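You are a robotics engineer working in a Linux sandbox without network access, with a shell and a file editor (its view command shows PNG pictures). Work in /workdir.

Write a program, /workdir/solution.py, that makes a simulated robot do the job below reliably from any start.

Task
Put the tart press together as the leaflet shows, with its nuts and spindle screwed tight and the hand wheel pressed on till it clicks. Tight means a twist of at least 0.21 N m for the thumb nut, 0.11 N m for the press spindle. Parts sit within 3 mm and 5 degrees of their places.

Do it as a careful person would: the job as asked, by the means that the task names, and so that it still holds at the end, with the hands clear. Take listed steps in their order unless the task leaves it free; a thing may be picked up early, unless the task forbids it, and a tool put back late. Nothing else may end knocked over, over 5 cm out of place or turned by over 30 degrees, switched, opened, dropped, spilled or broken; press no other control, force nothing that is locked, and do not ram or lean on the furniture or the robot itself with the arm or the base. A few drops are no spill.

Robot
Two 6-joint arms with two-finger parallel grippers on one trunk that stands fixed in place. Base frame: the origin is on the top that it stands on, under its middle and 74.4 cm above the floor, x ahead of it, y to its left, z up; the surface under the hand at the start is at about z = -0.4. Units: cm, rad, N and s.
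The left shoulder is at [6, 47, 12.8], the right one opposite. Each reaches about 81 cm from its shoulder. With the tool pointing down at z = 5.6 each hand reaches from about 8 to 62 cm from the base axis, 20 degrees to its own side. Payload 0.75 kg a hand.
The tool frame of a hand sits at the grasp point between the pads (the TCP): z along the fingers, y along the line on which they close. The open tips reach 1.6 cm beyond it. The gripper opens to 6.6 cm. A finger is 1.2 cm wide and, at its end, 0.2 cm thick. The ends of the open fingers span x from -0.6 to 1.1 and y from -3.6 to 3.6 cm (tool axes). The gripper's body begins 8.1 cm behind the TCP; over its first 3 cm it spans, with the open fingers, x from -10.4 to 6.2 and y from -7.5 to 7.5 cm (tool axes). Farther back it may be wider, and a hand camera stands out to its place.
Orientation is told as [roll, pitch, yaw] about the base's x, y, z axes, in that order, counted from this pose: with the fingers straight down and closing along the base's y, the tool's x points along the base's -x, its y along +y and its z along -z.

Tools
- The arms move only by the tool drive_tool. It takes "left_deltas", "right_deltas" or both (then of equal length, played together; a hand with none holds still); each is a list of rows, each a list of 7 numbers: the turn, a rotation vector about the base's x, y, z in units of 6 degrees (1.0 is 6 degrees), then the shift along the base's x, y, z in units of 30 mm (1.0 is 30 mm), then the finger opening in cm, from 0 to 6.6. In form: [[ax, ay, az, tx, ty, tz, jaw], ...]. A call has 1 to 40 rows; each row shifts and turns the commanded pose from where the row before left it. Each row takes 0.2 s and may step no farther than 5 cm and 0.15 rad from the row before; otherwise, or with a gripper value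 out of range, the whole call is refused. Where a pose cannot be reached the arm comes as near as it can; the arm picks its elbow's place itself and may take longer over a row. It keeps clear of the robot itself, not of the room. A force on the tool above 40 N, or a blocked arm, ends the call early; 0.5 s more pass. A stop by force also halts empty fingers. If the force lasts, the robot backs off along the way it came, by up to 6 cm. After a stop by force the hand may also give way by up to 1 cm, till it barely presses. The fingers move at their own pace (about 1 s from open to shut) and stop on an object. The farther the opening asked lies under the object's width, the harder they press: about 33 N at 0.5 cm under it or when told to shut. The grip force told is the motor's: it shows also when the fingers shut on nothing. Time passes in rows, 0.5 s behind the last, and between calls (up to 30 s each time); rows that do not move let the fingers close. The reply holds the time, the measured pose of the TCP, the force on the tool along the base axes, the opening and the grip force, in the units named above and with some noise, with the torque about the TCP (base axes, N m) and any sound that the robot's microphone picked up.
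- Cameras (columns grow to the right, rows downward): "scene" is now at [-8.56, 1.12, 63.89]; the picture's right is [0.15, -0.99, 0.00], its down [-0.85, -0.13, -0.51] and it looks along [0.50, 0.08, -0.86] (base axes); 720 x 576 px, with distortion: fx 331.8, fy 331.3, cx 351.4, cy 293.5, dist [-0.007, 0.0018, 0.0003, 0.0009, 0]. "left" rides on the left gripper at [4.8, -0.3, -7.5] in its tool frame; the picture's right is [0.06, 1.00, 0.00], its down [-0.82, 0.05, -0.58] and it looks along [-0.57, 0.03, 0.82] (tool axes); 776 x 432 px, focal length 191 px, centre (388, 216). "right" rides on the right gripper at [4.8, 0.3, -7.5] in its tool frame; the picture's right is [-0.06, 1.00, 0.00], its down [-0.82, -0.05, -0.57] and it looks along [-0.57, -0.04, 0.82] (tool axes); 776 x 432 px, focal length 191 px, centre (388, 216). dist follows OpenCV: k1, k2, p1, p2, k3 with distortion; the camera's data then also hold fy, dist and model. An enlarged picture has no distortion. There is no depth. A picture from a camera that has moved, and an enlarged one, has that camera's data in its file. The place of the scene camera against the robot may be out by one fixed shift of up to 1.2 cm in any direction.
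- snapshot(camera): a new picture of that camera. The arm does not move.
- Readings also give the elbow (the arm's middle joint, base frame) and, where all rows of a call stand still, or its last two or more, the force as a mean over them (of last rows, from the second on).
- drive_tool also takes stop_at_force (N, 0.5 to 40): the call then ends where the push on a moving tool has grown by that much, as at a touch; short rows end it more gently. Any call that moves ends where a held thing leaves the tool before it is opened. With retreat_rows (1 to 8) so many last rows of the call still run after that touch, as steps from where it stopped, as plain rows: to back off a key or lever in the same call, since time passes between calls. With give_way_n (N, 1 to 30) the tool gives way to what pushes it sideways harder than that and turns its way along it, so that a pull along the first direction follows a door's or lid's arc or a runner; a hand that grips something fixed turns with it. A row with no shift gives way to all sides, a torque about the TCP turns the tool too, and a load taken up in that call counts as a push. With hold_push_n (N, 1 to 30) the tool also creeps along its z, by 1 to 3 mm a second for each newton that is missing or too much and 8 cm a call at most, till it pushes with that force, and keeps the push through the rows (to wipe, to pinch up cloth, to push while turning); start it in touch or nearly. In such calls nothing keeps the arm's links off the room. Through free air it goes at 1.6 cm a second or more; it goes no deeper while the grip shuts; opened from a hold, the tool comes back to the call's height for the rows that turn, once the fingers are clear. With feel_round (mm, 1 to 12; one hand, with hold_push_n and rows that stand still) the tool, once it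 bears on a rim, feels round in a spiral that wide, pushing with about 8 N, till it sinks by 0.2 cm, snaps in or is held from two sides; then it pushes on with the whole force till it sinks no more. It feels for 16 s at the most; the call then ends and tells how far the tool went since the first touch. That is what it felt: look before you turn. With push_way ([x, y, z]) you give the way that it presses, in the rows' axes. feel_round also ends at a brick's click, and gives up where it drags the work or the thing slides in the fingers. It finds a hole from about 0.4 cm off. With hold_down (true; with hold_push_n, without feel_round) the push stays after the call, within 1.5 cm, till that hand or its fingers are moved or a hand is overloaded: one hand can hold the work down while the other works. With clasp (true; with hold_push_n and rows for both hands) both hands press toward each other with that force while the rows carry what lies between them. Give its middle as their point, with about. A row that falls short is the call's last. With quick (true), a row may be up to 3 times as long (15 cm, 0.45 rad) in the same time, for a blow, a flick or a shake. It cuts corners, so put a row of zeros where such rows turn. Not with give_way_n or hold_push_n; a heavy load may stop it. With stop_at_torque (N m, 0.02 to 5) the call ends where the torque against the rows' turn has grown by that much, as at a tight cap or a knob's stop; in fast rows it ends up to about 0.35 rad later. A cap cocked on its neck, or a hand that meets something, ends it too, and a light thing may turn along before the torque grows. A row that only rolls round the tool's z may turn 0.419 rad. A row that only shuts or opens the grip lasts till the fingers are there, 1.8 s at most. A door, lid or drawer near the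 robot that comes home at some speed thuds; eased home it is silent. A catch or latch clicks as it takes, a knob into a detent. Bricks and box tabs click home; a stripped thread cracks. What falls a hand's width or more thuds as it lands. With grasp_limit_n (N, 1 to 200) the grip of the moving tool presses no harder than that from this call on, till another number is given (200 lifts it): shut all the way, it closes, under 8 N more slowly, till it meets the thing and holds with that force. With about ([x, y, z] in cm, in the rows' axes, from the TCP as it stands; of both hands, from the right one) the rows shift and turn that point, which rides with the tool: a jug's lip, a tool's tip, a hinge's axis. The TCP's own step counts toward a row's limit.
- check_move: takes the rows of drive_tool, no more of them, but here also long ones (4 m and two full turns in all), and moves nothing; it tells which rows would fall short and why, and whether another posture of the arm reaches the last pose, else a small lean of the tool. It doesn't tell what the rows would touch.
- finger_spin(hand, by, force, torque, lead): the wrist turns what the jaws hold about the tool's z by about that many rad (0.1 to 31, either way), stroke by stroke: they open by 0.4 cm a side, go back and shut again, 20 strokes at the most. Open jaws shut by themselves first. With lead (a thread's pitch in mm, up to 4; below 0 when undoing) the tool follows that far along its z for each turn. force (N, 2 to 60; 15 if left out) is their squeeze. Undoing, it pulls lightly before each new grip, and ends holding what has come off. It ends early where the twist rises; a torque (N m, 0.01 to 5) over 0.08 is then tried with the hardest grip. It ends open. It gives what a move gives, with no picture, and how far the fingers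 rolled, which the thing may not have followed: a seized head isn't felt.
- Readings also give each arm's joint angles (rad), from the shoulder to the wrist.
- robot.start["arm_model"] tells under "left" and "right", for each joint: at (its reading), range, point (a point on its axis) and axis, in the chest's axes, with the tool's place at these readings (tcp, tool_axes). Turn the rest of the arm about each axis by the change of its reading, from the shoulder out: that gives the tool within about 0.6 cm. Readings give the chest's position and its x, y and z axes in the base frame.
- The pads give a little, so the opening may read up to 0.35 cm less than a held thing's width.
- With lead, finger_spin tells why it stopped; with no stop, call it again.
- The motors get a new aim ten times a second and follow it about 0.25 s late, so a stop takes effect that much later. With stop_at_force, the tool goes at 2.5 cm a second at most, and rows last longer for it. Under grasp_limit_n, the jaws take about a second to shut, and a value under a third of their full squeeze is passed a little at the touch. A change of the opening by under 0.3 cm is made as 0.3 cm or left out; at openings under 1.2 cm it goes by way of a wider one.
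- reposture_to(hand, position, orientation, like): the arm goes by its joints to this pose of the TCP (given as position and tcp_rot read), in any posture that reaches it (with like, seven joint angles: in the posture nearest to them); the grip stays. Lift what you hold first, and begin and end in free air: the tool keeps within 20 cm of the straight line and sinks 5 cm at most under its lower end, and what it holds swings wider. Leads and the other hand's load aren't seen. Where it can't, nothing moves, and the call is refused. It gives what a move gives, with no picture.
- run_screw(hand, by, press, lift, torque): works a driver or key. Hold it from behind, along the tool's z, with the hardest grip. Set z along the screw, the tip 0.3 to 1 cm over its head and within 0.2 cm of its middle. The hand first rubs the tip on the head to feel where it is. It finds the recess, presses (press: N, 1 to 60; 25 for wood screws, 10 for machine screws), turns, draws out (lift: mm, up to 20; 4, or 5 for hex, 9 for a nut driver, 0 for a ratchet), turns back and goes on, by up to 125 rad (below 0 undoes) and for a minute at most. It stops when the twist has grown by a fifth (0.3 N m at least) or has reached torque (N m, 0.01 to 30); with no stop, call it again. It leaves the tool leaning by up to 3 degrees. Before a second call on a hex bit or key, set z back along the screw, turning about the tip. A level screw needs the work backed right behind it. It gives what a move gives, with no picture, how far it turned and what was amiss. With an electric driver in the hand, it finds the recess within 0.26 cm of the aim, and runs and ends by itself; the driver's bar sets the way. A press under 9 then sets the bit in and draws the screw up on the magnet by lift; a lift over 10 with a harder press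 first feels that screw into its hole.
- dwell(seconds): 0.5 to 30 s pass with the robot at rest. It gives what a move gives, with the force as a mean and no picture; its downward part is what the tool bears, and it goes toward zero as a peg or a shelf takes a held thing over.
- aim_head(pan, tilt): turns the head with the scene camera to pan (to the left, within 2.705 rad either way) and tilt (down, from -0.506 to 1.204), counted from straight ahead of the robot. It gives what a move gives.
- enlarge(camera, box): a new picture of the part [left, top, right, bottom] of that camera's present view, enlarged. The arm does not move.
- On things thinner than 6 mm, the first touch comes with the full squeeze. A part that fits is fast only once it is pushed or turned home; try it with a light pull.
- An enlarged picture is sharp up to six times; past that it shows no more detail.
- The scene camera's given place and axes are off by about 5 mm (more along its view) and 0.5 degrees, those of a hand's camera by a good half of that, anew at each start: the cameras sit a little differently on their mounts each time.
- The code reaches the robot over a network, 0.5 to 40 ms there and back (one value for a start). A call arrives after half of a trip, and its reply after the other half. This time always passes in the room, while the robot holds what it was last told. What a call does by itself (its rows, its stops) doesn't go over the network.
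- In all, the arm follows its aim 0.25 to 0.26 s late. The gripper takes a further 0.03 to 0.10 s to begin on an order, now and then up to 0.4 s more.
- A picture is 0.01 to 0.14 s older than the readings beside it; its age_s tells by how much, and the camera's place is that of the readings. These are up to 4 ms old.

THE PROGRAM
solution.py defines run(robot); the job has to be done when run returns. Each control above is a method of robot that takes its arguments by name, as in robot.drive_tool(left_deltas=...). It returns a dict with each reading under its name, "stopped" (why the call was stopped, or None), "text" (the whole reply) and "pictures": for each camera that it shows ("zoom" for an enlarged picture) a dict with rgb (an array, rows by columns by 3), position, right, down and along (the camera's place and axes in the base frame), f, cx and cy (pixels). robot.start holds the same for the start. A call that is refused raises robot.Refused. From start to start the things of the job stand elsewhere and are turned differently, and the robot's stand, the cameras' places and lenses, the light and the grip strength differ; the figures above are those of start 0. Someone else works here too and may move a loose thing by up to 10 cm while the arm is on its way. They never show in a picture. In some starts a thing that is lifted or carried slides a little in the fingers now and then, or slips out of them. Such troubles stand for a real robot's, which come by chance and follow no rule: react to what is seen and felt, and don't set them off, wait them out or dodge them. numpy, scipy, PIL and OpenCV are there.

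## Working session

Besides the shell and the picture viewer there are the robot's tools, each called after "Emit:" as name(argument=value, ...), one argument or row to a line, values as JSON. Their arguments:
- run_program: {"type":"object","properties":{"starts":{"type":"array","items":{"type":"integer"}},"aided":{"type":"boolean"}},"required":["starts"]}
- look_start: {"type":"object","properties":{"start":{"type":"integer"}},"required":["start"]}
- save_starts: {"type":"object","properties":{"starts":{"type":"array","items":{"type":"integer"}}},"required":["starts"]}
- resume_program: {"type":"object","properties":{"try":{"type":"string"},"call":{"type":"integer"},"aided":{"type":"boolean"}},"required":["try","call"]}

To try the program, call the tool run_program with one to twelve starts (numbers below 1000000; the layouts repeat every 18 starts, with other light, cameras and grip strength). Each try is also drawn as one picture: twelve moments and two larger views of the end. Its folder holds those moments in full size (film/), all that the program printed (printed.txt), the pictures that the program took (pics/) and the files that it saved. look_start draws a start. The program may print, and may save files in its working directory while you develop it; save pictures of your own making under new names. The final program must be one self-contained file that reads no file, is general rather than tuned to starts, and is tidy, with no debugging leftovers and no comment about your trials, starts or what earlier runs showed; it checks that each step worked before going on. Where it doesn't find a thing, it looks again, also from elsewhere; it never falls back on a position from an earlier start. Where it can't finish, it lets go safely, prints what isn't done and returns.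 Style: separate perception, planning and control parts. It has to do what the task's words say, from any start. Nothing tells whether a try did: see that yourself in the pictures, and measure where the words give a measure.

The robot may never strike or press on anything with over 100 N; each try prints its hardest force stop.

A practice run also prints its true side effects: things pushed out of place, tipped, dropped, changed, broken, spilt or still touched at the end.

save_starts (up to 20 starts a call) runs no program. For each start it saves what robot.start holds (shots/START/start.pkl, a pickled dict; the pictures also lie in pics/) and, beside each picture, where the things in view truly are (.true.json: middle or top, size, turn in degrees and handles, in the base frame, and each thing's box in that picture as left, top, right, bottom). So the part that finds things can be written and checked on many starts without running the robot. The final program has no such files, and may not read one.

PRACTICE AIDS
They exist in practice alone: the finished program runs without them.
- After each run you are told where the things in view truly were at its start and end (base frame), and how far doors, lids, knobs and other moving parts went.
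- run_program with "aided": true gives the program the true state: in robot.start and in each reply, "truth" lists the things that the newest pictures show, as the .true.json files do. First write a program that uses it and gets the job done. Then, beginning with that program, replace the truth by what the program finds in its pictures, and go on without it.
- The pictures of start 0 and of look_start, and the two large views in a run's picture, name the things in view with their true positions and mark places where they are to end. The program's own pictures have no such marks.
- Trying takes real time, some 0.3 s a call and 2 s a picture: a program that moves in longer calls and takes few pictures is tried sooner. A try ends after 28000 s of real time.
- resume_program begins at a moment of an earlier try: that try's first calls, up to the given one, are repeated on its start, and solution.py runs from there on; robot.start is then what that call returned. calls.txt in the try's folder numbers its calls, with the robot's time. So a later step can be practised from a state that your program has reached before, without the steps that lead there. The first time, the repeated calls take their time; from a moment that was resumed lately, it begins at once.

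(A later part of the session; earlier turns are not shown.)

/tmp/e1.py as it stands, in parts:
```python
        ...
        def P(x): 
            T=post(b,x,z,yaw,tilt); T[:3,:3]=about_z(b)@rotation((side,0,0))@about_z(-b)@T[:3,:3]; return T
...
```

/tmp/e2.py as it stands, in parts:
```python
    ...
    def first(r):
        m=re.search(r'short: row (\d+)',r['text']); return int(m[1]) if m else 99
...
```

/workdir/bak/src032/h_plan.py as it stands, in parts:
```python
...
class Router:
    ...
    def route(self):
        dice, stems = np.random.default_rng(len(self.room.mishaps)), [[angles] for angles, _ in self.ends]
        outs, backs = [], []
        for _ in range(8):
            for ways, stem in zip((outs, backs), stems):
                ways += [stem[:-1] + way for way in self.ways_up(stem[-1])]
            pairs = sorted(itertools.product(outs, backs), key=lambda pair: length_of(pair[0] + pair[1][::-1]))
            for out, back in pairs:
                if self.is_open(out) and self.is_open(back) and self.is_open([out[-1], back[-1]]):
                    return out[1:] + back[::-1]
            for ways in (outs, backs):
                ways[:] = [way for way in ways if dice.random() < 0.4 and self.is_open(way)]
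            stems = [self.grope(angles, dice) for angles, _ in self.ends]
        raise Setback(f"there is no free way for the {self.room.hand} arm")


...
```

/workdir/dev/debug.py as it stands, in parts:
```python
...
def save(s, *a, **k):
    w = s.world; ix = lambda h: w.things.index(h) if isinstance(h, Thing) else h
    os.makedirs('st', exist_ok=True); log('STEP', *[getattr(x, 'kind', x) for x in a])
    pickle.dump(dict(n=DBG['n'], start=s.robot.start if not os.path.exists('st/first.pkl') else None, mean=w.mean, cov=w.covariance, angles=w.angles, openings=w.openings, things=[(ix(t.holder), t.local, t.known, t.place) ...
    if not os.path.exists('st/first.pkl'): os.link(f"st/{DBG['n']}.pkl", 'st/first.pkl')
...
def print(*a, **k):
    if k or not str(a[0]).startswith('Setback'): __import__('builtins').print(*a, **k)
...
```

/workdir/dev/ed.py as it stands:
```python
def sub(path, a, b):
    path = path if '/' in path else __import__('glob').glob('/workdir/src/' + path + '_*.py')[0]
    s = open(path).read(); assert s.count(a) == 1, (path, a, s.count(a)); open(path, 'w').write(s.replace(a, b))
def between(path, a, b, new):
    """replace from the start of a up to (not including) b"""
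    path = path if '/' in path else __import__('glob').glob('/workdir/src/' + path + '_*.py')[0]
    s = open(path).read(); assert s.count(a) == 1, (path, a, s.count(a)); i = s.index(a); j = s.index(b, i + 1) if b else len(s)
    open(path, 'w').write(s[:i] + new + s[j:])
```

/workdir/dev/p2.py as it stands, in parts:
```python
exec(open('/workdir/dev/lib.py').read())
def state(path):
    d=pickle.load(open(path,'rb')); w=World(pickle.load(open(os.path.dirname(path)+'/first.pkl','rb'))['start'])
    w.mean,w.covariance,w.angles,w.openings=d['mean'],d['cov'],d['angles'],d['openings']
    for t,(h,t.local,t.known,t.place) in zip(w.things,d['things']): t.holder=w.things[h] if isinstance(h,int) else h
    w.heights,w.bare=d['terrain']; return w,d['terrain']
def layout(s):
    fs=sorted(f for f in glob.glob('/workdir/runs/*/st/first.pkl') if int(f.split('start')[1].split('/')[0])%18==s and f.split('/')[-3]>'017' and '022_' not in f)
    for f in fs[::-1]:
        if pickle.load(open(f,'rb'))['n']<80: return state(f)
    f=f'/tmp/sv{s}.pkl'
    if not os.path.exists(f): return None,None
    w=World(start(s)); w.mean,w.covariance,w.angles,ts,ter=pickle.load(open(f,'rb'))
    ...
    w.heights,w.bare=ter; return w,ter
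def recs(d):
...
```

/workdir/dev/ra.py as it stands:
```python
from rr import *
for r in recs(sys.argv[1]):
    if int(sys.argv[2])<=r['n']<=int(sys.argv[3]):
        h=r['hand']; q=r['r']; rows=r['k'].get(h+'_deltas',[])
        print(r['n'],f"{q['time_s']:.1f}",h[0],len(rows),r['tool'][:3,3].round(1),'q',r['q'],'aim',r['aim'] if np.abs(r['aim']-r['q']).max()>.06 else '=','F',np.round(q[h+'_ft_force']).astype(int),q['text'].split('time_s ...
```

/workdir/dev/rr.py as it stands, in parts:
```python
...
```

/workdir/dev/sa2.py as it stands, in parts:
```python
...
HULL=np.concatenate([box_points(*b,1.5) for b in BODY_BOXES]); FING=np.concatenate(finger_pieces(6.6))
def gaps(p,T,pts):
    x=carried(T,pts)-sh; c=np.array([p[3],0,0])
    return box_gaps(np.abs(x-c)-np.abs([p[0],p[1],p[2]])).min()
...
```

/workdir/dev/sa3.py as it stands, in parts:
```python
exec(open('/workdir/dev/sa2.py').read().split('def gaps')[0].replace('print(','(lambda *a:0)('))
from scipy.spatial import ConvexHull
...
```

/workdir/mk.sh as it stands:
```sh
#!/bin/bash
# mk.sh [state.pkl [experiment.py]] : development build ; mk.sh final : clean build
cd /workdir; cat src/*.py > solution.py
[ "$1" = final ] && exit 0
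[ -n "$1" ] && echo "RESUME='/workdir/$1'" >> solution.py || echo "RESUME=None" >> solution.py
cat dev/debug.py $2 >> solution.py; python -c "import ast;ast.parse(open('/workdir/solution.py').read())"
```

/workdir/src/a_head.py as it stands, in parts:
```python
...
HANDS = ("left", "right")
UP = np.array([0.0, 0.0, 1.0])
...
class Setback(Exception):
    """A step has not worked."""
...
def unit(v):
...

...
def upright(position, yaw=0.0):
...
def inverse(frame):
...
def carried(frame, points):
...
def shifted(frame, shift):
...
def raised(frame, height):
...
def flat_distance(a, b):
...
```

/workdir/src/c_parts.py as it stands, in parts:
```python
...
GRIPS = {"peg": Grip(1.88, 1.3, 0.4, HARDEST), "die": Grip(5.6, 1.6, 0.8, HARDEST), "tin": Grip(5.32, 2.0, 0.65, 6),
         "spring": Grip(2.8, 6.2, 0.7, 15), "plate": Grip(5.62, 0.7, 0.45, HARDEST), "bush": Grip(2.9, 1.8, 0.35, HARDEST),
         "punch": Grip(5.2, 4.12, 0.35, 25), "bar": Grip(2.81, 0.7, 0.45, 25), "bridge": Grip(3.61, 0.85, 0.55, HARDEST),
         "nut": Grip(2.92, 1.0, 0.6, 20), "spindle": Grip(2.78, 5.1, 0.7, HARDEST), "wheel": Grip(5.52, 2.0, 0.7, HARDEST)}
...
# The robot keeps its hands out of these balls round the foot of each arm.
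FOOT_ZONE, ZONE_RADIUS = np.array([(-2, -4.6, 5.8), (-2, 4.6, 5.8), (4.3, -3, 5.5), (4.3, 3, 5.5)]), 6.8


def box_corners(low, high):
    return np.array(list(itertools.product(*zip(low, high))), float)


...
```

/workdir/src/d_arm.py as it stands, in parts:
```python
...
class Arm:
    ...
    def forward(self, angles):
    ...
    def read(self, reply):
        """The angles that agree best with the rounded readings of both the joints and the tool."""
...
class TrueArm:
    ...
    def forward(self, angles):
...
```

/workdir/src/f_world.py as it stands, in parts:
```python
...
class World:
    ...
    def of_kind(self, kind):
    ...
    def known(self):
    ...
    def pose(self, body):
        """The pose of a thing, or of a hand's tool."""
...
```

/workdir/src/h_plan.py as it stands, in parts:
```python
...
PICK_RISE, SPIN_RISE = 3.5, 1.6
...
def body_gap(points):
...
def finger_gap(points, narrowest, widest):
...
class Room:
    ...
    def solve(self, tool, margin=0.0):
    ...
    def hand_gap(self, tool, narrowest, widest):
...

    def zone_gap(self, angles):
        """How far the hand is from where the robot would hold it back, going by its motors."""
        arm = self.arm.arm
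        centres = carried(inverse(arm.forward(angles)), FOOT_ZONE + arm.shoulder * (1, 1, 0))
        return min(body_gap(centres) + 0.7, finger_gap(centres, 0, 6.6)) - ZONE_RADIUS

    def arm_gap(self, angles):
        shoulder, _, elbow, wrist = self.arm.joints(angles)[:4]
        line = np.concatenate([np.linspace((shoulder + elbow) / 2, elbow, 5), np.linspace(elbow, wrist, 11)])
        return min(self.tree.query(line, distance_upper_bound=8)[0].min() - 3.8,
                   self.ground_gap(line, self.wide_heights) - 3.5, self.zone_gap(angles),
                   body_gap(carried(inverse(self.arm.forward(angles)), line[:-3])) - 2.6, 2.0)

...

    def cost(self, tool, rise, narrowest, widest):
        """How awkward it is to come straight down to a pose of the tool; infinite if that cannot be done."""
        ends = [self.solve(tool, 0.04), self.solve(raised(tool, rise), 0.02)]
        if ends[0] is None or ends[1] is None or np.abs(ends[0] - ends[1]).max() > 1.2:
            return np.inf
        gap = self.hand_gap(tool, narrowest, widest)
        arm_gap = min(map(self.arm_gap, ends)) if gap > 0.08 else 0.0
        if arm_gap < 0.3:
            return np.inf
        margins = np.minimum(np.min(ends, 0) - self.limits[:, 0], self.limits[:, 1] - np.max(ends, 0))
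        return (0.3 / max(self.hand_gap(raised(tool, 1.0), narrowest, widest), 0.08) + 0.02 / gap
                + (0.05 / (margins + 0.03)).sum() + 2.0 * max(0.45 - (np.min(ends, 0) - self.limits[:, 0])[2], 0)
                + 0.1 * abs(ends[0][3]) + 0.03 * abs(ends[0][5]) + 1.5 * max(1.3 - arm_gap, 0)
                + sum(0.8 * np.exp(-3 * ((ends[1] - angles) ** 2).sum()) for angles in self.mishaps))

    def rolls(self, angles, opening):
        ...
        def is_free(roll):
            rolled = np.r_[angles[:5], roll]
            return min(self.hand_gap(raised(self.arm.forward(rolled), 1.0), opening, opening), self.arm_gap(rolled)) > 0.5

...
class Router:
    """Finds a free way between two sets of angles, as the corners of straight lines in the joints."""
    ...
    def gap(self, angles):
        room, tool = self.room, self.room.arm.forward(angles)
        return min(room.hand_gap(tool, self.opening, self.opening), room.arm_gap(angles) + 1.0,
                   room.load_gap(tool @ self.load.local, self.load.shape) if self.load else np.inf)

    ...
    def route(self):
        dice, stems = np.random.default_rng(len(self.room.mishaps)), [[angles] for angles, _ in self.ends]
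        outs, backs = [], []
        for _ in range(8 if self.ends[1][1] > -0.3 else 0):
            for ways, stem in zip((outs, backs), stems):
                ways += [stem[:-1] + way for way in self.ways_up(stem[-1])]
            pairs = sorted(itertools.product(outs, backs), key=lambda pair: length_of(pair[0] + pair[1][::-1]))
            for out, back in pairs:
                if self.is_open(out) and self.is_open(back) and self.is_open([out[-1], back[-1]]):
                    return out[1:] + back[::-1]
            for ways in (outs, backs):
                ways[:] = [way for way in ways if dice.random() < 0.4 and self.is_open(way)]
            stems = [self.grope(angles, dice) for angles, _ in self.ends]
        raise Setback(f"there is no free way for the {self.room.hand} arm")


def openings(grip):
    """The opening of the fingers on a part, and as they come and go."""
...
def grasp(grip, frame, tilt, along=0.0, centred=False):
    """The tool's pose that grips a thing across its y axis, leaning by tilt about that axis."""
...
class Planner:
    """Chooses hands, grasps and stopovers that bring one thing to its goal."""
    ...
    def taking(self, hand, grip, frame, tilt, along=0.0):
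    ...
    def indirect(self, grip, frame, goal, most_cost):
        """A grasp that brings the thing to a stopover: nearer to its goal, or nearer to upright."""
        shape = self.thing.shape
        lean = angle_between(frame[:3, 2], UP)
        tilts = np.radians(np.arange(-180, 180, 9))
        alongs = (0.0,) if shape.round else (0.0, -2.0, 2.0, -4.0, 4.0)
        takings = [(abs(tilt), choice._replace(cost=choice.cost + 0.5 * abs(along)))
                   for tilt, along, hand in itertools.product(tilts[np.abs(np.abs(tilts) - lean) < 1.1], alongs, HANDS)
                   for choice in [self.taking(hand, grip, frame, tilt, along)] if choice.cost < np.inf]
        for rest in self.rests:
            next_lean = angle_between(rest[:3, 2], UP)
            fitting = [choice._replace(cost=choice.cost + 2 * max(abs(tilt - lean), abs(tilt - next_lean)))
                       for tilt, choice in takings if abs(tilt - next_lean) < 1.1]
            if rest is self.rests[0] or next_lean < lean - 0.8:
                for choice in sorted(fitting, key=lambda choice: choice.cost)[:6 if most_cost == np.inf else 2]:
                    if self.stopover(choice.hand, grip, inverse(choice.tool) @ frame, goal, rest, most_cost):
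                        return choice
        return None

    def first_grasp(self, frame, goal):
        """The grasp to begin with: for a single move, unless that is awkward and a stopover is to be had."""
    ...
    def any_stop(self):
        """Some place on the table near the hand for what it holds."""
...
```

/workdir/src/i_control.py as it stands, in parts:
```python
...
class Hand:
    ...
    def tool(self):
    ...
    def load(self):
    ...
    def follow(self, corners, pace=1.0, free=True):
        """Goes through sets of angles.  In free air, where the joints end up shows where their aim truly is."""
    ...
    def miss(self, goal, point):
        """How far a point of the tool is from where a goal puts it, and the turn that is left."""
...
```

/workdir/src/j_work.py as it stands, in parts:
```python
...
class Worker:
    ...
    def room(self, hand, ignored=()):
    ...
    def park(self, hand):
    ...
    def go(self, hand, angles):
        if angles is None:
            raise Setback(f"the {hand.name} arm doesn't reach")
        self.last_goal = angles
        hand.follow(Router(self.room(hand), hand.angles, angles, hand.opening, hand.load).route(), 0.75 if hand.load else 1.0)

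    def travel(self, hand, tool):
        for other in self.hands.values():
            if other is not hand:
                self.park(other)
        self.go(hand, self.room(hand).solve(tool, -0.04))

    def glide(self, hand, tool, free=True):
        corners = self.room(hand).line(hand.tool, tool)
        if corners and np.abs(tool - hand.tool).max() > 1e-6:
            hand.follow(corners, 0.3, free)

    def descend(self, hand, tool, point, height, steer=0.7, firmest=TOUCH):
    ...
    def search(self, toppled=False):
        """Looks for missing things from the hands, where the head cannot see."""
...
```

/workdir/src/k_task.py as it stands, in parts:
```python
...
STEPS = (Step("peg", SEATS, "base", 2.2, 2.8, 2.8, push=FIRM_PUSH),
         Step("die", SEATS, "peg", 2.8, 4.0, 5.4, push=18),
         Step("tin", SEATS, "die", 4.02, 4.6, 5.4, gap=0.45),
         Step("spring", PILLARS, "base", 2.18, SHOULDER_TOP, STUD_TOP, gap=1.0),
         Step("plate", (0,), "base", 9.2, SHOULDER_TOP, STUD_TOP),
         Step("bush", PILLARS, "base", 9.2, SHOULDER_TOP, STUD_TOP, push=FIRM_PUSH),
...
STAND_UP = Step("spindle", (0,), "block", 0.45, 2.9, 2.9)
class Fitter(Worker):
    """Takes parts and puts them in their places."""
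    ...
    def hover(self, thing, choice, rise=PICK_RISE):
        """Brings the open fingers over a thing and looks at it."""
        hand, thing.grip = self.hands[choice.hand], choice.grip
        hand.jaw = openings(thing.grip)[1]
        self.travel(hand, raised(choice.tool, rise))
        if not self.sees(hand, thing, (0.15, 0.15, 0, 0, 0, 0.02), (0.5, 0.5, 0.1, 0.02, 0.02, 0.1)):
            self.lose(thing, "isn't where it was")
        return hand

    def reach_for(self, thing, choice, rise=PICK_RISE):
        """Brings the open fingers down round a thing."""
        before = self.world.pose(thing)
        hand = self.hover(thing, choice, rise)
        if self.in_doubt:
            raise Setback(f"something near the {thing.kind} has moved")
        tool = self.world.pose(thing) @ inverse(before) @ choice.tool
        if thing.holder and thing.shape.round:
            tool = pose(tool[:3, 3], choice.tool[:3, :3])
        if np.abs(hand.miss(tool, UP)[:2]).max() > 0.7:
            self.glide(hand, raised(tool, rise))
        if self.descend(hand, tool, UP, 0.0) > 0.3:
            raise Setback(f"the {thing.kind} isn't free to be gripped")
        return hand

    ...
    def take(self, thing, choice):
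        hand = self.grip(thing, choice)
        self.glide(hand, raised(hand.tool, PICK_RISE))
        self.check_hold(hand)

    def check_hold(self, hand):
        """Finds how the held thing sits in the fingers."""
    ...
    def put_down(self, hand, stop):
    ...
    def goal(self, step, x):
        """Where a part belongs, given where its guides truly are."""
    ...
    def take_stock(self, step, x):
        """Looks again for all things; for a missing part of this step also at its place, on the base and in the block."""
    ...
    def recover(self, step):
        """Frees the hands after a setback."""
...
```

```bash
cd /workdir && cat > dev/ng.py <<'E'
# best gaps for a part near a shoulder
exec(open('/workdir/dev/p2.py').read())
for s,kind in ((6,'peg'),(1,'nut')):
    w,_=layout(s); t=min(w.of_kind(kind),key=lambda t:flat_distance(w.pose(t)[:3,3],(6,47))); P=Planner(w,t); room=P.rooms['left']; g=P.usual
    print(s,kind,w.pose(t)[:3,3],room.arm.shoulder,np.degrees(w.mean[w.slots['offsets','left']]))
    for tilt in np.arange(-54,55,9):
        R=[]
        for spin in np.arange(0,6.28,.17):
            T=grasp(g,w.pose(t)@upright((0,0,0),spin),np.radians(tilt)); q=room.arm.solve(T); q2=room.arm.solve(raised(T,3.5))
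            if q is None or q2 is None: continue
            R.append((min(room.zone_gap(q),room.zone_gap(q2)),np.array([room.zone_gap(q),room.zone_gap(q2),room.hand_gap(T,*openings(g))]),q,w.arms['left'].forward(q)[:3,3]))
        print(tilt,*max(R,key=lambda r:r[0])[1:])
E
python dev/ng.py; ls -d runs/*_start{1,6,19} | tr '\n' ' '; grep -h "take peg" runs/0[23]*_start6/log.txt | head -4
```

```text
6 peg [11.79 36.56 -0.  ] [ 6.01 47.   12.88] [0. 0. 0. 0. 0. 0.]
-54 [1.29 0.2  0.58] [-1.27  0.27  2.36  0.12  1.45 -3.07] [11.92 35.73  2.16]
-45 [1.32 0.19 2.  ] [-1.26  0.14  2.43  0.11  1.35 -3.06] [11.9  35.89  2.28]
-36 [1.37 0.2  2.  ] [-1.24  0.01  2.51  0.11  1.25 -3.04] [11.87 36.06  2.38]
-27 [1.03 0.22 0.22] [-1.22 -0.13  2.58  0.1   1.16 -3.01] [11.84 36.24  2.44]
-18 [ 0.44  0.21 -1.16] [-1.13 -0.27  2.66  0.04  1.07 -3.05] [11.83 36.43  2.48]
-9 [-0.4   0.26 -1.81] [-1.1  -0.43  2.75  0.03  0.98 -3.02] [11.77 36.62  2.49]
0 [-1.4  -0.17 -0.9 ] [-1.06 -0.6   2.83  0.    0.9  -2.96] [11.71 36.8   2.46]
9 [-0.59  0.25  0.18] [-1.12 -0.41  2.73  0.04  0.97  0.18] [11.9  36.14  2.41]
18 [0.71 0.19 1.62] [-1.16 -0.25  2.65  0.06  1.06  0.13] [11.94 35.97  2.32]
27 [1.17 0.16 2.  ] [-1.18 -0.11  2.57  0.07  1.15  0.1 ] [11.98 35.81  2.22]
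36 [1.3  0.13 2.  ] [-1.2   0.03  2.49  0.08  1.25  0.08] [12.01 35.67  2.08]
45 [ 1.25  0.13 -0.1 ] [-1.21  0.17  2.41  0.08  1.35  0.06] [12.04 35.56  1.93]
54 [ 1.22  0.15 -2.54] [-1.22  0.3   2.34  0.09  1.44  0.05] [12.06 35.46  1.76]
1 nut [ 7.47 35.25  0.  ] [ 5.95 47.1  12.83] [-0.45 -0.57 -0.1   0.32 -0.98  3.69]
-54 [ 1.2  -0.13  0.19] [-1.44  0.3   2.35 -0.    1.46  3.07] [ 7.59 34.9   2.05]
-45 [ 1.24 -0.16  1.77] [-1.44  0.17  2.42 -0.    1.36  3.07] [ 7.56 35.1   2.12]
-36 [ 1.32 -0.15  2.  ] [-1.44  0.03  2.5  -0.    1.26  3.07] [ 7.54 35.3   2.13]
-27 [ 0.84 -0.1   0.62] [-1.44 -0.11  2.59 -0.    1.16  3.07] [ 7.52 35.51  2.09]
-18 [ 0.11 -0.03 -1.16] [-1.44 -0.25  2.67  0.    1.06  3.07] [ 7.49 35.71  2.02]
-9 [-0.82 -0.23 -1.55] [-1.44 -0.4   2.76  0.    0.97  3.06] [ 7.47 35.9   1.94]
0 [-1.98 -0.77 -0.9 ] [-1.44 -0.57  2.85  0.    0.89  3.06] [ 7.46 36.08  1.82]
9 [-1.03 -0.84  0.11] [-1.5  -0.38  2.74  0.04  0.96  0.1 ] [ 7.51 35.3   1.84]
18 [0.28 0.01 1.61] [-1.4  -0.22  2.65 -0.02  1.05 -0.11] [ 7.63 35.13  1.83]
27 [ 0.97 -0.03  2.  ] [-1.4  -0.08  2.57 -0.03  1.15 -0.1 ] [ 7.66 34.97  1.79]
36 [ 1.21 -0.03  0.52] [-1.39  0.06  2.49 -0.03  1.25 -0.09] [ 7.69 34.81  1.72]
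45 [ 1.15 -0.   -1.25] [-1.39  0.19  2.41 -0.03  1.35 -0.09] [ 7.71 34.67  1.63]
54 [ 1.13  0.07 -2.96] [-1.38  0.32  2.34 -0.03  1.45 -0.09] [ 7.74 34.55  1.52]
runs/004_start1 runs/007_start1 runs/008_start1 runs/008_start6 runs/021_start1 runs/022_start6 runs/030_start19 
```

```bash
cd /workdir && python - <<'E'
exec(open('/workdir/dev/p2.py').read())
for d in sorted(glob.glob('/workdir/runs/03[0-2]_start*')):
    try: w,_=state(d+'/st/first.pkl')
    except Exception as e: continue
    o={True:[],False:[]}
    for r in recs(d):
        q=r['q']
        if max(q[2],r['aim'][2])<2.3 or r['r'].get('stopped'): continue
        arm=w.arms[r['hand']]; c=carried(inverse(arm.forward(q)), FOOT_ZONE + arm.shoulder * (1, 1, 0)); j=r['r'][r['hand']+'_grip_width']
        o[np.abs(r['aim']-q).max()>.06].append((round(min(body_gap(c)+.7,finger_gap(c,0,6.6))-6.8,1),round(min(body_gap(c)+.7,finger_gap(c,j,j))-6.8,1),round(j,1)))
    if o[True] or o[False]: print(d[-11:],'held',sorted(set(o[True])),'\n    free',sorted(set(o[False]))[:7])
E
```

```text
030_start19 held [] 
    free [(np.float64(11.7), np.float64(11.7), 3.1), (np.float64(11.8), np.float64(11.8), 1.8), (np.float64(11.8), np.float64(11.8), 3.1)]
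030_start26 held [] 
    free [(np.float64(2.8), np.float64(2.8), 2.9), (np.float64(2.9), np.float64(2.9), 4.3), (np.float64(3.0), np.float64(3.0), 4.3), (np.float64(3.1), np.float64(3.1), 4.3), (np.float64(3.2), np.float64(3.2), 5.1), (np.float64(3.2), np.float64(3.2), 6.5), (np.float64(3.3), np.float64(3.3), 4.3)]
030_start29 held [] 
    free [(np.float64(6.7), np.float64(6.7), 5.6), (np.float64(6.7), np.float64(6.7), 6.6), (np.float64(6.8), np.float64(6.8), 6.6), (np.float64(6.9), np.float64(6.9), 6.6), (np.float64(7.1), np.float64(7.1), 6.6), (np.float64(7.4), np.float64(7.4), 5.3), (np.float64(7.4), np.float64(7.4), 6.6)]
032_start20 held [] 
    free [(np.float64(0.2), np.float64(0.2), 2.8), (np.float64(0.2), np.float64(0.2), 4.2), (np.float64(0.4), np.float64(0.4), 4.2), (np.float64(0.6), np.float64(0.6), 4.2), (np.float64(0.7), np.float64(0.7), 4.2), (np.float64(0.8), np.float64(0.8), 5.6), (np.float64(0.8), np.float64(0.8), 6.6)]
032_start21 held [] 
    free [(np.float64(7.0), np.float64(7.0), 5.2), (np.float64(7.0), np.float64(7.0), 6.6), (np.float64(7.1), np.float64(7.1), 6.6), (np.float64(7.2), np.float64(7.2), 6.6), (np.float64(7.3), np.float64(7.3), 6.6), (np.float64(7.5), np.float64(7.5), 6.6), (np.float64(8.5), np.float64(8.5), 5.2)]
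032_start25 held [(np.float64(-0.6), np.float64(0.5), 4.2), (np.float64(-0.4), np.float64(0.4), 4.2), (np.float64(-0.3), np.float64(0.5), 4.2), (np.float64(-0.1), np.float64(1.0), 4.2), (np.float64(-0.0), np.float64(1.0), 4.2), (np.float64(0.0), np.float64(1.1), 4.2), (np.float64(0.1), np.float64(0.9), 4.2), (np.float64(0.1), np.float64(1.1), 4.2), (np.float64(0.2), np.float64(1.2), 4.2), (np.float64(0.3), np.float64(0.7), 4.2), (np.float64(0.4), np.float64(0.8), 4.2), (np.float64(0.5), np.float64(1.0), 4.2)] 
    free [(np.float64(-0.2), np.float64(0.8), 4.2), (np.float64(-0.2), np.float64(0.9), 4.2), (np.float64(-0.1), np.float64(1.0), 4.2), (np.float64(0.1), np.float64(0.9), 4.2), (np.float64(0.2), np.float64(1.3), 4.2), (np.float64(0.3), np.float64(1.0), 4.2), (np.float64(0.3), np.float64(1.3), 4.2)]
032_start28 held [] 
    free [(np.float64(2.4), np.float64(2.4), 2.7), (np.float64(2.4), np.float64(2.4), 4.2), (np.float64(2.5), np.float64(2.5), 4.2), (np.float64(2.7), np.float64(2.7), 4.2), (np.float64(2.8), np.float64(2.8), 4.2), (np.float64(3.1), np.float64(3.1), 4.2), (np.float64(3.9), np.float64(3.9), 2.7)]
032_start32 held [(np.float64(-0.1), np.float64(-0.1), 6.6), (np.float64(0.3), np.float64(0.3), 6.6), (np.float64(0.7), np.float64(0.8), 6.5), (np.float64(0.8), np.float64(0.8), 6.6), (np.float64(0.9), np.float64(0.9), 6.6), (np.float64(1.0), np.float64(1.0), 6.6), (np.float64(1.3), np.float64(1.3), 6.6), (np.float64(1.4), np.float64(1.4), 6.6)] 
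    free [(np.float64(0.9), np.float64(0.9), 6.6), (np.float64(1.2), np.float64(1.2), 6.6), (np.float64(1.3), np.float64(1.3), 6.6), (np.float64(1.5), np.float64(1.5), 6.6), (np.float64(1.6), np.float64(1.6), 6.6), (np.float64(1.8), np.float64(1.8), 6.6), (np.float64(1.9), np.float64(1.9), 6.6)]
032_start33 held [(np.float64(-1.2), np.float64(-1.2), 6.6), (np.float64(-0.6), np.float64(-0.6), 6.6), (np.float64(-0.3), np.float64(-0.3), 6.6), (np.float64(-0.1), np.float64(-0.1), 6.6)] 
    free [(np.float64(-1.3), np.float64(-1.3), 3.7), (np.float64(-1.3), np.float64(-1.3), 5.0), (np.float64(-1.3), np.float64(-1.3), 6.6), (np.float64(-1.1), np.float64(-1.1), 6.6), (np.float64(-1.0), np.float64(-1.0), 6.6), (np.float64(-0.8), np.float64(-0.8), 6.6), (np.float64(-0.6), np.float64(-0.6), 6.6)]
032_start34 held [(np.float64(-0.4), np.float64(-0.4), 5.5), (np.float64(-0.4), np.float64(-0.4), 6.6), (np.float64(4.1), np.float64(4.3), 5.5), (np.float64(13.7), np.float64(13.7), 4.1)] 
    free [(np.float64(-0.4), np.float64(-0.4), 6.6), (np.float64(-0.3), np.float64(-0.3), 6.6), (np.float64(-0.2), np.float64(-0.2), 6.6), (np.float64(0.1), np.float64(0.1), 6.6), (np.float64(0.2), np.float64(0.2), 6.6), (np.float64(1.9), np.float64(1.9), 3.6), (np.float64(1.9), np.float64(1.9), 4.9)]
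032_start35 held [(np.float64(-0.0), np.float64(-0.0), 6.6), (np.float64(0.3), np.float64(0.4), 6.6), (np.float64(0.4), np.float64(0.4), 6.6), (np.float64(0.5), np.float64(0.6), 6.6), (np.float64(0.7), np.float64(0.7), 6.6), (np.float64(0.7), np.float64(0.8), 6.6), (np.float64(0.8), np.float64(0.8), 6.6), (np.float64(1.2), np.float64(1.2), 6.6), (np.float64(1.3), np.float64(1.3), 6.6), (np.float64(1.4), np.float64(1.4), 6.6)] 
    free [(np.float64(0.2), np.float64(0.2), 6.6), (np.float64(0.4), np.float64(0.4), 6.6), (np.float64(0.7), np.float64(0.7), 6.6), (np.float64(0.9), np.float64(0.9), 6.6), (np.float64(1.1), np.float64(1.1), 6.6), (np.float64(1.3), np.float64(1.3), 6.6), (np.float64(1.6), np.float64(1.6), 6.6)]
```

```bash
cd /workdir && cat > dev/sa7.py <<'E'
exec(open('/workdir/dev/sa2.py').read().split('def gaps')[0].replace('print(','(lambda *a:0)('))
from scipy.optimize import least_squares
B=[(o,T) for o,T in B if o[1]<13 and o[0]>-2.1]
def parts(p):
    C=np.r_[p[:6].reshape(2,3),[(p[6],0,p[5])]]; C=np.r_[C,C*(1,-1,1)]+sh
    return np.array([(body_gap(c)-p[7],finger_gap(c,0,6.6+p[9])-p[8]) for o,T in B for c in [carried(inverse(T),C)]])
def res(p): e=parts(p).min(1); return np.where(e>0,e,e*.4)
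p0=np.array([-2,4.6,5.8,4.3,3,5.5,4,5.7,6.4,.5])
r=least_squares(lambda p:np.r_[res(p),(p-p0)*.1],p0,diff_step=1e-2,max_nfev=25); e=parts(r.x).min(1); print(r.x,np.percentile(e,[0,1,5,25,50,75,95,99,100]))
a=layout(0)[0].arms['left']
for i in np.argsort(-e)[:6]: print(parts(r.x)[i].round(1),np.round(B[i][0][:5],2),round(flat_distance(B[i][1][:3,3],sh),1),a.solve(B[i][1]))
print(np.percentile([float(re.search(r'short by ([\d.]+)',o[6])[1]) for o,T in B],[1,10,50,90]))
E
python dev/sa7.py; cd dev; python ra.py 032_start34 224 247
```

```text
[-1.63  5.54  6.31  5.09  3.66  5.66  5.2   4.81  5.81  1.09] [-2.89 -2.19 -1.22 -0.62 -0.3   0.    0.42  0.69  0.87]
[2.7 0.9] [ 0.82  4.84 -2.35  0.17 -0.06] 17.0 [ 0.91 -0.57  2.73 -0.1   0.82  2.49]
[4.2 0.8] [ 0.28  6.56  1.85 -0.05 -0.12] 16.0 [ 0.42 -0.47  2.6  -0.13  1.08 -1.64]
[3.7 0.8] [-0.8  5.   2.4  0.   0. ] 15.5 [-0.8  -0.5   2.68  0.    0.97 -2.4 ]
[1.3 0.8] [ 0.18  2.64 -2.62 -0.11  0.4 ] 15.5 [-0.23 -0.21  2.63  0.37  1.03  1.94]
[4.3 0.7] [ 0.94  4.44 -2.27 -0.24  0.02] 14.5 [ 0.92 -0.32  2.59  0.02  1.11  2.24]
[2.7 0.7] [ 0.34  1.05 -0.85 -0.25 -0.16] 16.0 [ 0.49 -0.12  2.58 -0.14  0.97  1.12]
[0.3 0.4 0.6 0.7]
225 307.9 l 32 [-17.1  27.6  22.9] q [-2.45 -0.19  1.8  -0.01  1.5   0.04] aim = F [ 8  6 -6] 
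226 311.5 r 15 [ 15.6 -34.5   6.2] q [ 0.94 -0.49  2.66 -0.05  0.94  0.03] aim = F [5 9 0] 
228 313.5 r 6 [ 15.7 -34.5   3.8] q [ 0.93 -0.41  2.71 -0.04  0.81  0.02] aim = F [-1  0  7] 
229 314.4 r 2 [ 15.7 -34.5   3.5] q [ 0.93 -0.4   2.72 -0.04  0.8   0.02] aim = F [ 2 -1  6] 
230 315.4 r 2 [ 15.6 -34.7   3.2] q [ 0.93 -0.39  2.73 -0.04  0.78  0.02] aim = F [0 1 7] 
231 316.3 r 2 [ 15.7 -34.6   2.9] q [ 0.93 -0.38  2.73 -0.04  0.76  0.02] aim = F [-2  2  7] 
232 317.3 r 2 [ 15.7 -34.6   2.7] q [ 0.93 -0.37  2.73 -0.04  0.75  0.02] aim = F [ 0 -1  8] 
233 318.0 r 2 [ 15.8 -34.6   2.7] q [ 0.93 -0.37  2.73 -0.04  0.75  0.02] aim = F [ 0 -1  7] 
234 318.9 r 2 [ 15.8 -34.6   2.7] q [ 0.93 -0.37  2.73 -0.04  0.75  0.02] aim = F [ 0 -1  8] 
235 319.9 r 2 [ 15.8 -34.6   2.7] q [ 0.93 -0.37  2.73 -0.04  0.75  0.02] aim [ 0.93 -0.32  2.75 -0.04  0.69  0.02] F [ 0 -2  7] 
236 320.8 r 2 [ 15.8 -34.6   2.7] q [ 0.93 -0.37  2.73 -0.04  0.75  0.02] aim [ 0.93 -0.3   2.75 -0.04  0.67  0.02] F [1 0 7] 
237 321.8 r 2 [ 15.8 -34.6   2.7] q [ 0.93 -0.37  2.73 -0.04  0.75  0.02] aim [ 0.93 -0.29  2.76 -0.04  0.65  0.02] F [0 0 7] 
238 322.7 r 2 [ 15.8 -34.6   2.7] q [ 0.93 -0.37  2.73 -0.04  0.75  0.02] aim [ 0.93 -0.28  2.76 -0.04  0.64  0.02] F [0 0 7] 
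239 323.7 r 2 [ 15.8 -34.6   2.7] q [ 0.93 -0.37  2.73 -0.04  0.75  0.02] aim [ 0.93 -0.27  2.77 -0.04  0.62  0.03] F [ 0 -1  8] 
240 324.4 r 2 [ 15.8 -34.6   2.7] q [ 0.93 -0.37  2.73 -0.04  0.75  0.02] aim [ 0.93 -0.25  2.77 -0.05  0.6   0.03] F [ 0 -1  7] 
241 325.4 r 2 [ 15.8 -34.6   2.7] q [ 0.93 -0.37  2.73 -0.04  0.75  0.02] aim [ 0.94 -0.24  2.78 -0.05  0.58  0.03] F [2 0 7] 
242 326.3 r 2 [ 15.8 -34.6   2.7] q [ 0.93 -0.37  2.73 -0.04  0.75  0.02] aim [ 0.94 -0.23  2.78 -0.05  0.57  0.04] F [0 0 8] 
243 327.0 r 2 [ 15.8 -34.6   2.7] q [ 0.93 -0.37  2.73 -0.04  0.75  0.02] aim [ 0.94 -0.21  2.78 -0.05  0.55  0.04] F [ 1 -1  7] 
244 328.2 r 2 [ 15.8 -34.6   2.7] q [ 0.93 -0.37  2.73 -0.04  0.75  0.02] aim [ 0.94 -0.21  2.78 -0.05  0.55  0.04] F [-1 -1  9] 
245 330.1 r 7 [ 16.1 -34.6   9.4] q [ 0.91 -0.56  2.58 -0.04  1.09 -0.02] aim [ 0.93 -0.5   2.65 -0.04  0.94  0.01] F [  2   3 -13] 
246 332.2 r 0 [ 16.  -34.6   9.4] q [ 0.91 -0.56  2.58 -0.04  1.09 -0.02] aim = F [  2   4 -12] 
247 333.7 r 5 [ 16.  -34.6  11.3] q [ 0.91 -0.6   2.54 -0.04  1.18 -0.02] aim = F [  0   4 -12] 
```

```bash
cd /workdir && python - <<'E'
exec(open('dev/ed.py').read())
between('c','FOOT_ZONE, ZONE_RADIUS','\n\ndef box_corners','''FOOT_ZONE = np.array([(-1.6, -5.5, 6.3), (5.1, -3.7, 5.7), (5.2, 0, 5.7), (5.1, 3.7, 5.7), (-1.6, 5.5, 6.3)])
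ZONE_RADIUS = 5.95
''')
sub('h','def zone_gap(self, angles):','def zone_gap(self, angles, opening):')
sub('h','body_gap(centres) + 0.7, finger_gap(centres, 0, 6.6)','body_gap(centres) + 1.0, finger_gap(centres, 0, opening + 1.1)')
sub('h','def arm_gap(self, angles):','def arm_gap(self, angles, opening):')
sub('h','self.zone_gap(angles),','self.zone_gap(angles, opening),')
sub('h','min(map(self.arm_gap, ends))','min(self.arm_gap(angles, widest) for angles in ends)')
sub('h','1.5 * max(1.3 - arm_gap, 0)','4.0 * max(1.3 - arm_gap, 0)')
sub('h','''            return min(self.hand_gap(raised(self.arm.forward(rolled), 1.0), opening, opening), self.arm_gap(rolled)) > 0.5''','''            tool = raised(self.arm.forward(rolled), 1.0)
            return min(self.hand_gap(tool, opening, opening), self.arm_gap(rolled, opening)) > 0.5''')
sub('h','room.arm_gap(angles) + 1.0','room.arm_gap(angles, self.opening) + 0.4')
sub('h','''    def cost(self, tool, rise''','''    def above(self, tool, rise):
        """The pose from which the tool comes down: straight above, but a little outward where the arm's foot is near."""
        way = (tool[:3, 3] - self.arm.shoulder) * (1, 1, 0)
        return shifted(tool, rise * (UP + unit(way) * np.interp(np.linalg.norm(way), (13, 19), (0.5, 0))))

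    def cost(self, tool, rise''')
sub('h','self.solve(raised(tool, rise), 0.02)]','self.solve(self.above(tool, rise), 0.02)]')
sub('h','come straight down to a pose of the tool','come down to a pose of the tool')
sub('k','self.travel(hand, raised(choice.tool, rise))','self.travel(hand, self.room(hand).above(choice.tool, rise))')
sub('k','''        if np.abs(hand.miss(tool, UP)[:2]).max() > 0.7:
            self.glide(hand, raised(tool, rise))
''','''        above = self.room(hand).above(tool, rise)
        if np.abs(hand.miss(above, UP)[:2]).max() > 0.7:
            self.glide(hand, above)
''')
sub('k','''        self.glide(hand, raised(hand.tool, PICK_RISE))
        self.check_hold(hand)''','''        self.glide(hand, self.room(hand).above(hand.tool, PICK_RISE))
        self.check_hold(hand)''')
E
sed -i 's/room.zone_gap(q)/room.zone_gap(q,openings(g)[1])/g; s/room.zone_gap(q2)/room.zone_gap(q2,openings(g)[1])/g; s/raised(T,3.5)/room.above(T,3.5)/; s/np.arange(-54,55,9)/(-36,18,27,36)/' dev/ng.py; python dev/ng.py
(python dev/dry.py 6 1 14 17 7 > /tmp/d1.txt 2>&1 & python dev/dry.py 15 0 5 12 16 > /tmp/d2.txt 2>&1; wait); cat /tmp/d1.txt /tmp/d2.txt
```

```text
6 peg [11.79 36.56 -0.  ] [ 6.01 47.   12.88] [0. 0. 0. 0. 0. 0.]
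-36 [1.65 1.9  2.  ] [-1.24  0.01  2.51  0.11  1.25 -3.04] [11.87 36.06  2.38]
18 [0.69 1.89 1.62] [-1.16 -0.25  2.65  0.06  1.06  0.13] [11.94 35.97  2.32]
27 [1.2  1.85 2.  ] [-1.18 -0.11  2.57  0.07  1.15  0.1 ] [11.98 35.81  2.22]
36 [1.59 1.81 2.  ] [-1.29  0.02  2.5   0.13  1.24  0.13] [11.86 35.65  2.08]
1 nut [ 7.47 35.25  0.  ] [ 5.95 47.1  12.83] [-0.45 -0.57 -0.1   0.32 -0.98  3.69]
-36 [1.4  1.76 2.  ] [-1.35  0.03  2.51 -0.05  1.26  3.02] [ 7.55 35.29  2.13]
18 [0.41 1.88 1.61] [-1.4  -0.22  2.65 -0.02  1.05 -0.11] [ 7.63 35.13  1.83]
27 [1.25 1.81 2.  ] [-1.4  -0.08  2.57 -0.03  1.15 -0.1 ] [ 7.66 34.97  1.79]
36 [1.71 1.77 0.52] [-1.39  0.06  2.49 -0.03  1.25 -0.09] [ 7.69 34.81  1.72]
6 62s OK  pegL0 pegL36 pegL0 dieL0 dieR0 dieL0 tinL24 tinR9 tinL0 sprR24 sprL0 plaL0 busR24 busL12 punR0 punL12 punR0 punL0 barL0 briL0 nutL24 (lean11 5.2) nutL0 (lean0 5.2) spiL44 spiL12 (lean0 5.2) wheR0 wheL12
1 49s OK  pegR0 pegL0 dieL0 dieR24 tinR0 tinR24 sprR12 Setback: there is no free way for the right arm. sprR12 sprR0 sprL0 plaL24 busR12 busL0 punR12 punR0 punL0 barL0 briL12 nutL0 nutR0 (lean0 5.2) nutL27 (lean0 5.2) spiL2 spiL27!4.6 spiL12 (lean3 5.2) wheL24
14 45s OK  pegL0 pegL0 dieL24 dieR0 dieL0 tinL24 tinR45 tinL0 sprL12 sprL0 plaL27!5.6 plaL0 busL0 busR0 busL0 punL12 punL0 barL0 briL0 nutL0 (lean0 5.2) nutL0 (lean0 5.2) spiL35!3.8 spiL0 (lean0 5.2) wheR9 wheL0
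17 49s OK  pegL0 pegL0 dieL0 dieR0 dieL0 tinL24 tinR0 tinL0 sprL24 sprR9 sprL0 plaL18 busL12 busL0 punR24 punR18 punL0 barL0 briL0 nutL12 (lean0 5.2) nutL0 (lean0 5.2) spiL11 spiL20!5.2 spiL0 (lean0 5.2) wheR0 wheL0
7 75s OK  pegR0 pegL0 pegL0 dieR0 dieL0 dieR0 dieL0 tinR0 tinL0 tinL0 sprR24 sprR0 sprL0 plaL12 busR24 busR0 busL0 punR18 punL0 punR0 punL0 barL0 briL0 nutL12 (lean2 5.2) nutL0 (lean0 5.2) spiL30 spiL27!4.6 spiL0 (lean0 5.2) wheR9 wheL12
15 48s OK  pegR0 pegL0 dieR0 dieR24 tinL0 tinR24 sprR12 sprR0 sprL0 plaL45!5.0 plaL0 busL24 busR0 busL0 punR12 punR0 punL0 barL0 briL0 nutL24 (lean0 5.2) nutL0 (lean0 5.2) spiL55 spiL0 (lean0 5.2) wheR24
0 60s OK  pegL0 pegL24 dieL0 dieR0 dieL0 tinL24 tinR0 tinL0 sprR9 sprL24 sprR0 sprL0 plaL0 busL12 busL0 punR0 punL0 punR0 punL0 barL0 briL0 nutL12 (lean5 5.2) nutL0 (lean0 5.2) spiL34!3.6 spiL0 (lean0 5.2) wheR0 wheL0
5 43s OK  pegL0 pegL0 dieL0 dieR24 tinR0 tinR24 sprR12 sprR0 sprL0 plaL0 busR12 busL12 punR24 punL12 barL0 briL0 nutL24 (lean0 5.2) nutL0 (lean0 5.2) spiL55 spiL12 (lean0 5.2) wheR0 wheL12
12 60s OK  pegL24 pegL0 dieL12 dieL24 tinL24 tinR0 tinL0 sprR24 sprR0 sprL0 plaL0 busR24 busL12 punR0 punL12 punR0 Setback: there is no free way for the right arm. punR0 punL0 barL0 briL0 nutL24 (lean11 5.2) nutL0 (lean0 5.2) spiL11 spiL27!4.6 spiL12 (lean0 5.2) wheR0 wheL12
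16 65s OK  pegL0 pegL0 dieR36 dieL0 dieR9 dieL0 tinR0 tinL0 tinR0 tinL0 sprL24 sprR0 sprL0 plaL0 busL12 busR0 busL0 punL24 punR0 punL0 barL0 briL0 nutL12 (lean3 5.2) nutL0 (lean0 5.2) spiL2 spiL20!5.2 spiL0 (lean0 5.2) wheR0 wheL0
```

```bash
cd /workdir && python - <<'E'
exec(open('/workdir/dev/p2.py').read())
for s in (14,15):
    w,_=layout(s); t=w.of_kind('plate')[0]; P=Planner(w,t); room=P.rooms['left']; g=P.usual; R=[]
    for tilt,along,spin in itertools.product(np.arange(-54,55,9),(0,-2,2,-4,4,-6,6),(0,np.pi)):
        T=grasp(g,w.pose(t)@upright((0,0,0),spin),np.radians(tilt),along); q=room.arm.solve(T); q2=room.arm.solve(room.above(T,3.5))
        R.append((round(room.cost(T,3.5,*openings(g)),1),tilt,along,np.array([room.zone_gap(q,6.6),room.zone_gap(q2,6.6),room.arm_gap(q,0),room.hand_gap(T,*openings(g))]),q))
    for r in sorted(R,key=lambda r:r[0]+.5*abs(r[2]))[:6]: print(s,*r)
    for r in sorted(R,key=lambda r:-r[3][0]+.5*abs(r[2]))[:3]: print(' ',*r)
w,_=layout(1); t=min(w.of_kind('spring'),key=lambda t:flat_distance(w.pose(t)[:3,3],(6,-47)));P=Planner(w,t); room=P.rooms['right']
for t in w.of_kind('spring'):
  P=Planner(w,t); room=P.rooms['right']
  for tilt in (0,.2,.4):
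    c=P.taking('right',P.usual,w.pose(t),tilt); T=room.above(c.tool,3.5); print(c.cost,c.tool[:3,3],room.hand_gap(T,3,4),room.arm_gap(room.arm.solve(T),4))
E
```

```text
14 0.6 -18 -6 [1.51 2.98 2.   2.  ] [ 0.9  -0.1   2.54 -0.31  0.94  2.53]
14 2.7 -27 -4 [0.8  2.31 2.   2.  ] [ 0.93 -0.04  2.52 -0.4   1.04  2.62]
14 3.9 -27 -6 [2.62 3.31 0.5  2.  ] [ 0.98  0.    2.47 -0.37  1.06  2.65]
14 inf -54 0 [-3.16 -1.49 -2.56  0.19] [-0.64  0.17  2.66  0.68  1.16 -2.91]
14 inf -54 0 [-0.13  1.22 -0.5   0.19] [ 1.02  0.26  2.46 -0.57  1.29  2.85]
14 inf -54 -2 [-2.8  -1.32 -2.51  0.19] [-0.71  0.19  2.61  0.61  1.19 -2.92]
  inf -54 -6 [ 4.42  3.31 -7.5  -4.6 ] [ 1.14  0.35  2.27 -0.46  1.4   2.85]
  inf 54 6 [ 4.39  3.23 -8.5  -7.6 ] [ 1.14  0.37  2.26 -0.46  1.39 -0.28]
  inf -45 -6 [ 4.38  3.32 -5.5  -2.6 ] [ 1.1   0.24  2.33 -0.44  1.29  2.8 ]
15 1.2 -54 -4 [2.03 2.43 2.   0.19] [-2.39  0.3   2.42  0.51  1.28 -2.89]
15 1.4 -45 -4 [1.16 2.08 2.   1.77] [-2.35  0.17  2.48  0.49  1.18 -2.83]
15 0.5 27 6 [1.49 2.54 2.   2.  ] [-2.27 -0.02  2.54  0.38  0.98  0.46]
15 0.5 36 6 [2.47 3.03 2.   1.9 ] [-2.34  0.1   2.48  0.42  1.09  0.37]
15 0.8 -36 -6 [2.15 3.08 2.   2.  ] [-2.33  0.08  2.49  0.43  1.1  -2.77]
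15 0.9 -45 -6 [3.11 3.17 2.   1.77] [-2.39  0.2   2.42  0.45  1.21 -2.84]
  inf 54 6 [ 3.99  3.08  2.   -2.99] [-2.43  0.35  2.35  0.47  1.31  0.24]
  1.2 -54 -6 [3.92 3.1  2.   0.19] [-2.43  0.33  2.36  0.47  1.32 -2.89]
  inf 45 6 [ 3.31  3.14  2.   -0.55] [-2.39  0.22  2.41  0.45  1.2   0.29]
0.4454626394071391 [ 15.74 -34.19   7.12] 2.0 2.0
0.4127734599085261 [ 15.85 -34.05   7.05] 2.0 2.0
0.4076467982107439 [ 16.02 -34.     6.95] 2.0 2.0
0.3947708132003171 [ 35.53 -40.71   7.12] 2.0 2.0
0.37659418283685137 [ 35.72 -40.72   7.05] 2.0 2.0
0.3920782343528844 [ 35.88 -40.79   6.95] 2.0 2.0
```

```bash
cd /workdir && python - <<'E'
exec(open('dev/ed.py').read())
sub('h','(0.0, -2.0, 2.0, -4.0, 4.0)','np.arange(-6.0, 6.1, 1.5)')
sub('dev/dry.py','P=print','''_r=Router.route
def rt(s):
    try: return _r(s)
    except Setback: out.append(str([(q,round(g,2),s.room.arm.forward(q)[:3,3]) for q,g in s.ends])+str(s.load and s.load.kind)+str(s.opening)); raise
Router.route=rt
P=print''')
E
(python dev/dry.py 1 14 > /tmp/d1.txt 2>&1 & python dev/dry.py 12 15 > /tmp/d2.txt 2>&1; wait); cat /tmp/d1.txt /tmp/d2.txt; ls runs/032_start32/st | sort -n | tr '\n' ' '
```

```text
1 52s OK  pegR0 pegL0 dieL0 dieR24 tinR0 tinR24 sprR12 [(array([ 1.09,  0.73,  0.92, -0.07,  1.06, -0.01]), 2.0, array([36.07,  7.57, 11.09])), (array([ 0.37, -0.13,  2.17, -0.3 ,  1.07,  1.46]), np.float64(-6.07), array([ 35.32, -40.84,  10.65]))]None6.6 Setback: there is no free way for the right arm. sprR12 sprR0 sprL0 plaL24 busR12 busL0 punR12 punR0 punL0 barL0 briL12 nutL0 nutR0 (lean0 5.2) nutL27 (lean0 5.2) spiL2 spiL27!4.6 spiL12 (lean3 5.2) wheL24
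14 47s OK  pegL0 pegL0 dieL24 dieR0 dieL0 tinL24 tinR45 tinL0 sprL12 sprL0 plaL27!4.1 plaL0 busL0 busR0 busL0 punL12 punL0 barL0 briL0 nutL0 (lean0 5.2) nutL0 (lean0 5.2) spiL35!3.8 spiL0 (lean0 5.2) wheR9 wheL0
12 64s OK  pegL24 pegL0 dieL12 dieL24 tinL24 tinR0 tinL0 sprR24 sprR0 sprL0 plaL0 busR24 busL12 punR0 punL12 punR0 [(array([ 2.45, -0.2 ,  1.76,  0.  ,  1.58,  0.  ]), 2.0, array([-17.11, -27.87,  23.  ])), (array([ 0.57, -0.54,  2.53,  0.  ,  1.16,  0.18]), np.float64(-11.51), array([ 20.38, -37.73,   8.89]))]None6.5 Setback: there is no free way for the right arm. punR0 punL0 barL0 briL0 nutL24 (lean11 5.2) nutL0 (lean0 5.2) spiL11 spiL27!4.6 spiL12 (lean0 5.2) wheR0 wheL12
15 49s OK  pegR0 pegL0 dieR0 dieR24 tinL0 tinR24 sprR12 sprR0 sprL0 plaL27!4.5 busL24 busR0 busL0 punR12 punR0 punL0 barL0 briL0 nutL24 (lean0 5.2) nutL0 (lean0 5.2) spiL55 spiL0 (lean0 5.2) wheR24
first.pkl 30.pkl 88.pkl 141.pkl 172.pkl 231.pkl 258.pkl 314.pkl 351.pkl 391.pkl 393.pkl 395.pkl 397.pkl 399.pkl 401.pkl 403.pkl 405.pkl 407.pkl 409.pkl 411.pkl 413.pkl 415.pkl 417.pkl 419.pkl 
```

```bash
cd /workdir && python - <<'E'
exec(open('dev/ed.py').read())
sub('h','for _ in range(8 if self.ends[1][1] > -0.3 else 0):','for _ in range(8):')
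sub('h','''        if arm_gap < 0.3:
''','''        if arm_gap < 0.3 or self.hand_gap(self.above(tool, rise), narrowest, widest) < 0:
''')
sub('j','''        if angles is None:
            raise Setback(f"the {hand.name} arm doesn't reach")
        self.last_goal = angles
        hand.follow(Router(self.room(hand), hand.angles, angles, hand.opening, hand.load).route(), 0.75 if hand.load else 1.0)

    def travel(self, hand, tool):
        for other in self.hands.values():
            if other is not hand:
                self.park(other)
        self.go(hand, self.room(hand).solve(tool, -0.04))
''','''        self.last_goal = angles
        router = Router(self.room(hand), hand.angles, angles, max(hand.opening, hand.jaw), hand.load)
        hand.follow(router.route(), 0.75 if hand.load else 1.0)

    def travel(self, hand, tool):
        room, opening = self.room(hand), hand.jaw or hand.opening
        angles = room.solve(tool, -0.04)
        if angles is None or min(room.hand_gap(tool, opening, opening), room.arm_gap(angles, opening)) < -0.3:
            raise Setback(f"the {hand.name} arm has no room")
        for other in self.hands.values():
            if other is not hand:
                self.park(other)
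        self.go(hand, angles)
''')
E
cat > dev/x_only.py <<'E'

# experiment: only take some parts to a stopover
def only(self):
    w=self.world
    near=lambda t:min(flat_distance(w.pose(t)[:3,3],a.shoulder) for a in w.arms.values())
    for t in sorted([t for t in w.known() if t.kind in GRIPS and (near(t)<17.6 or flat_distance(w.pose(t)[:3,3],(0,0))<9.5)],key=near):
        step=STAND_UP if t.kind=='spindle' else next(s for s in STEPS if s.kind==t.kind); w.mishaps.clear(); save(self,t.kind)
        for _ in range(3):
            try:
                if self.in_doubt: self.take_stock(step,0)
                if t.holder not in HANDS: self.take(t,Planner(w,t).first_grasp(w.pose(t),self.goal(step,step.places[0])))
                self.put_down(self.hands[t.holder],Planner(w,t).any_stop()); break
            except Setback:
                w.mishaps.append(self.last_goal)
                with contextlib.suppress(Setback): self.recover(step)
Fitter.assemble=only
E
./mk.sh "" dev/x_only.py
```

```text
(no output)
```

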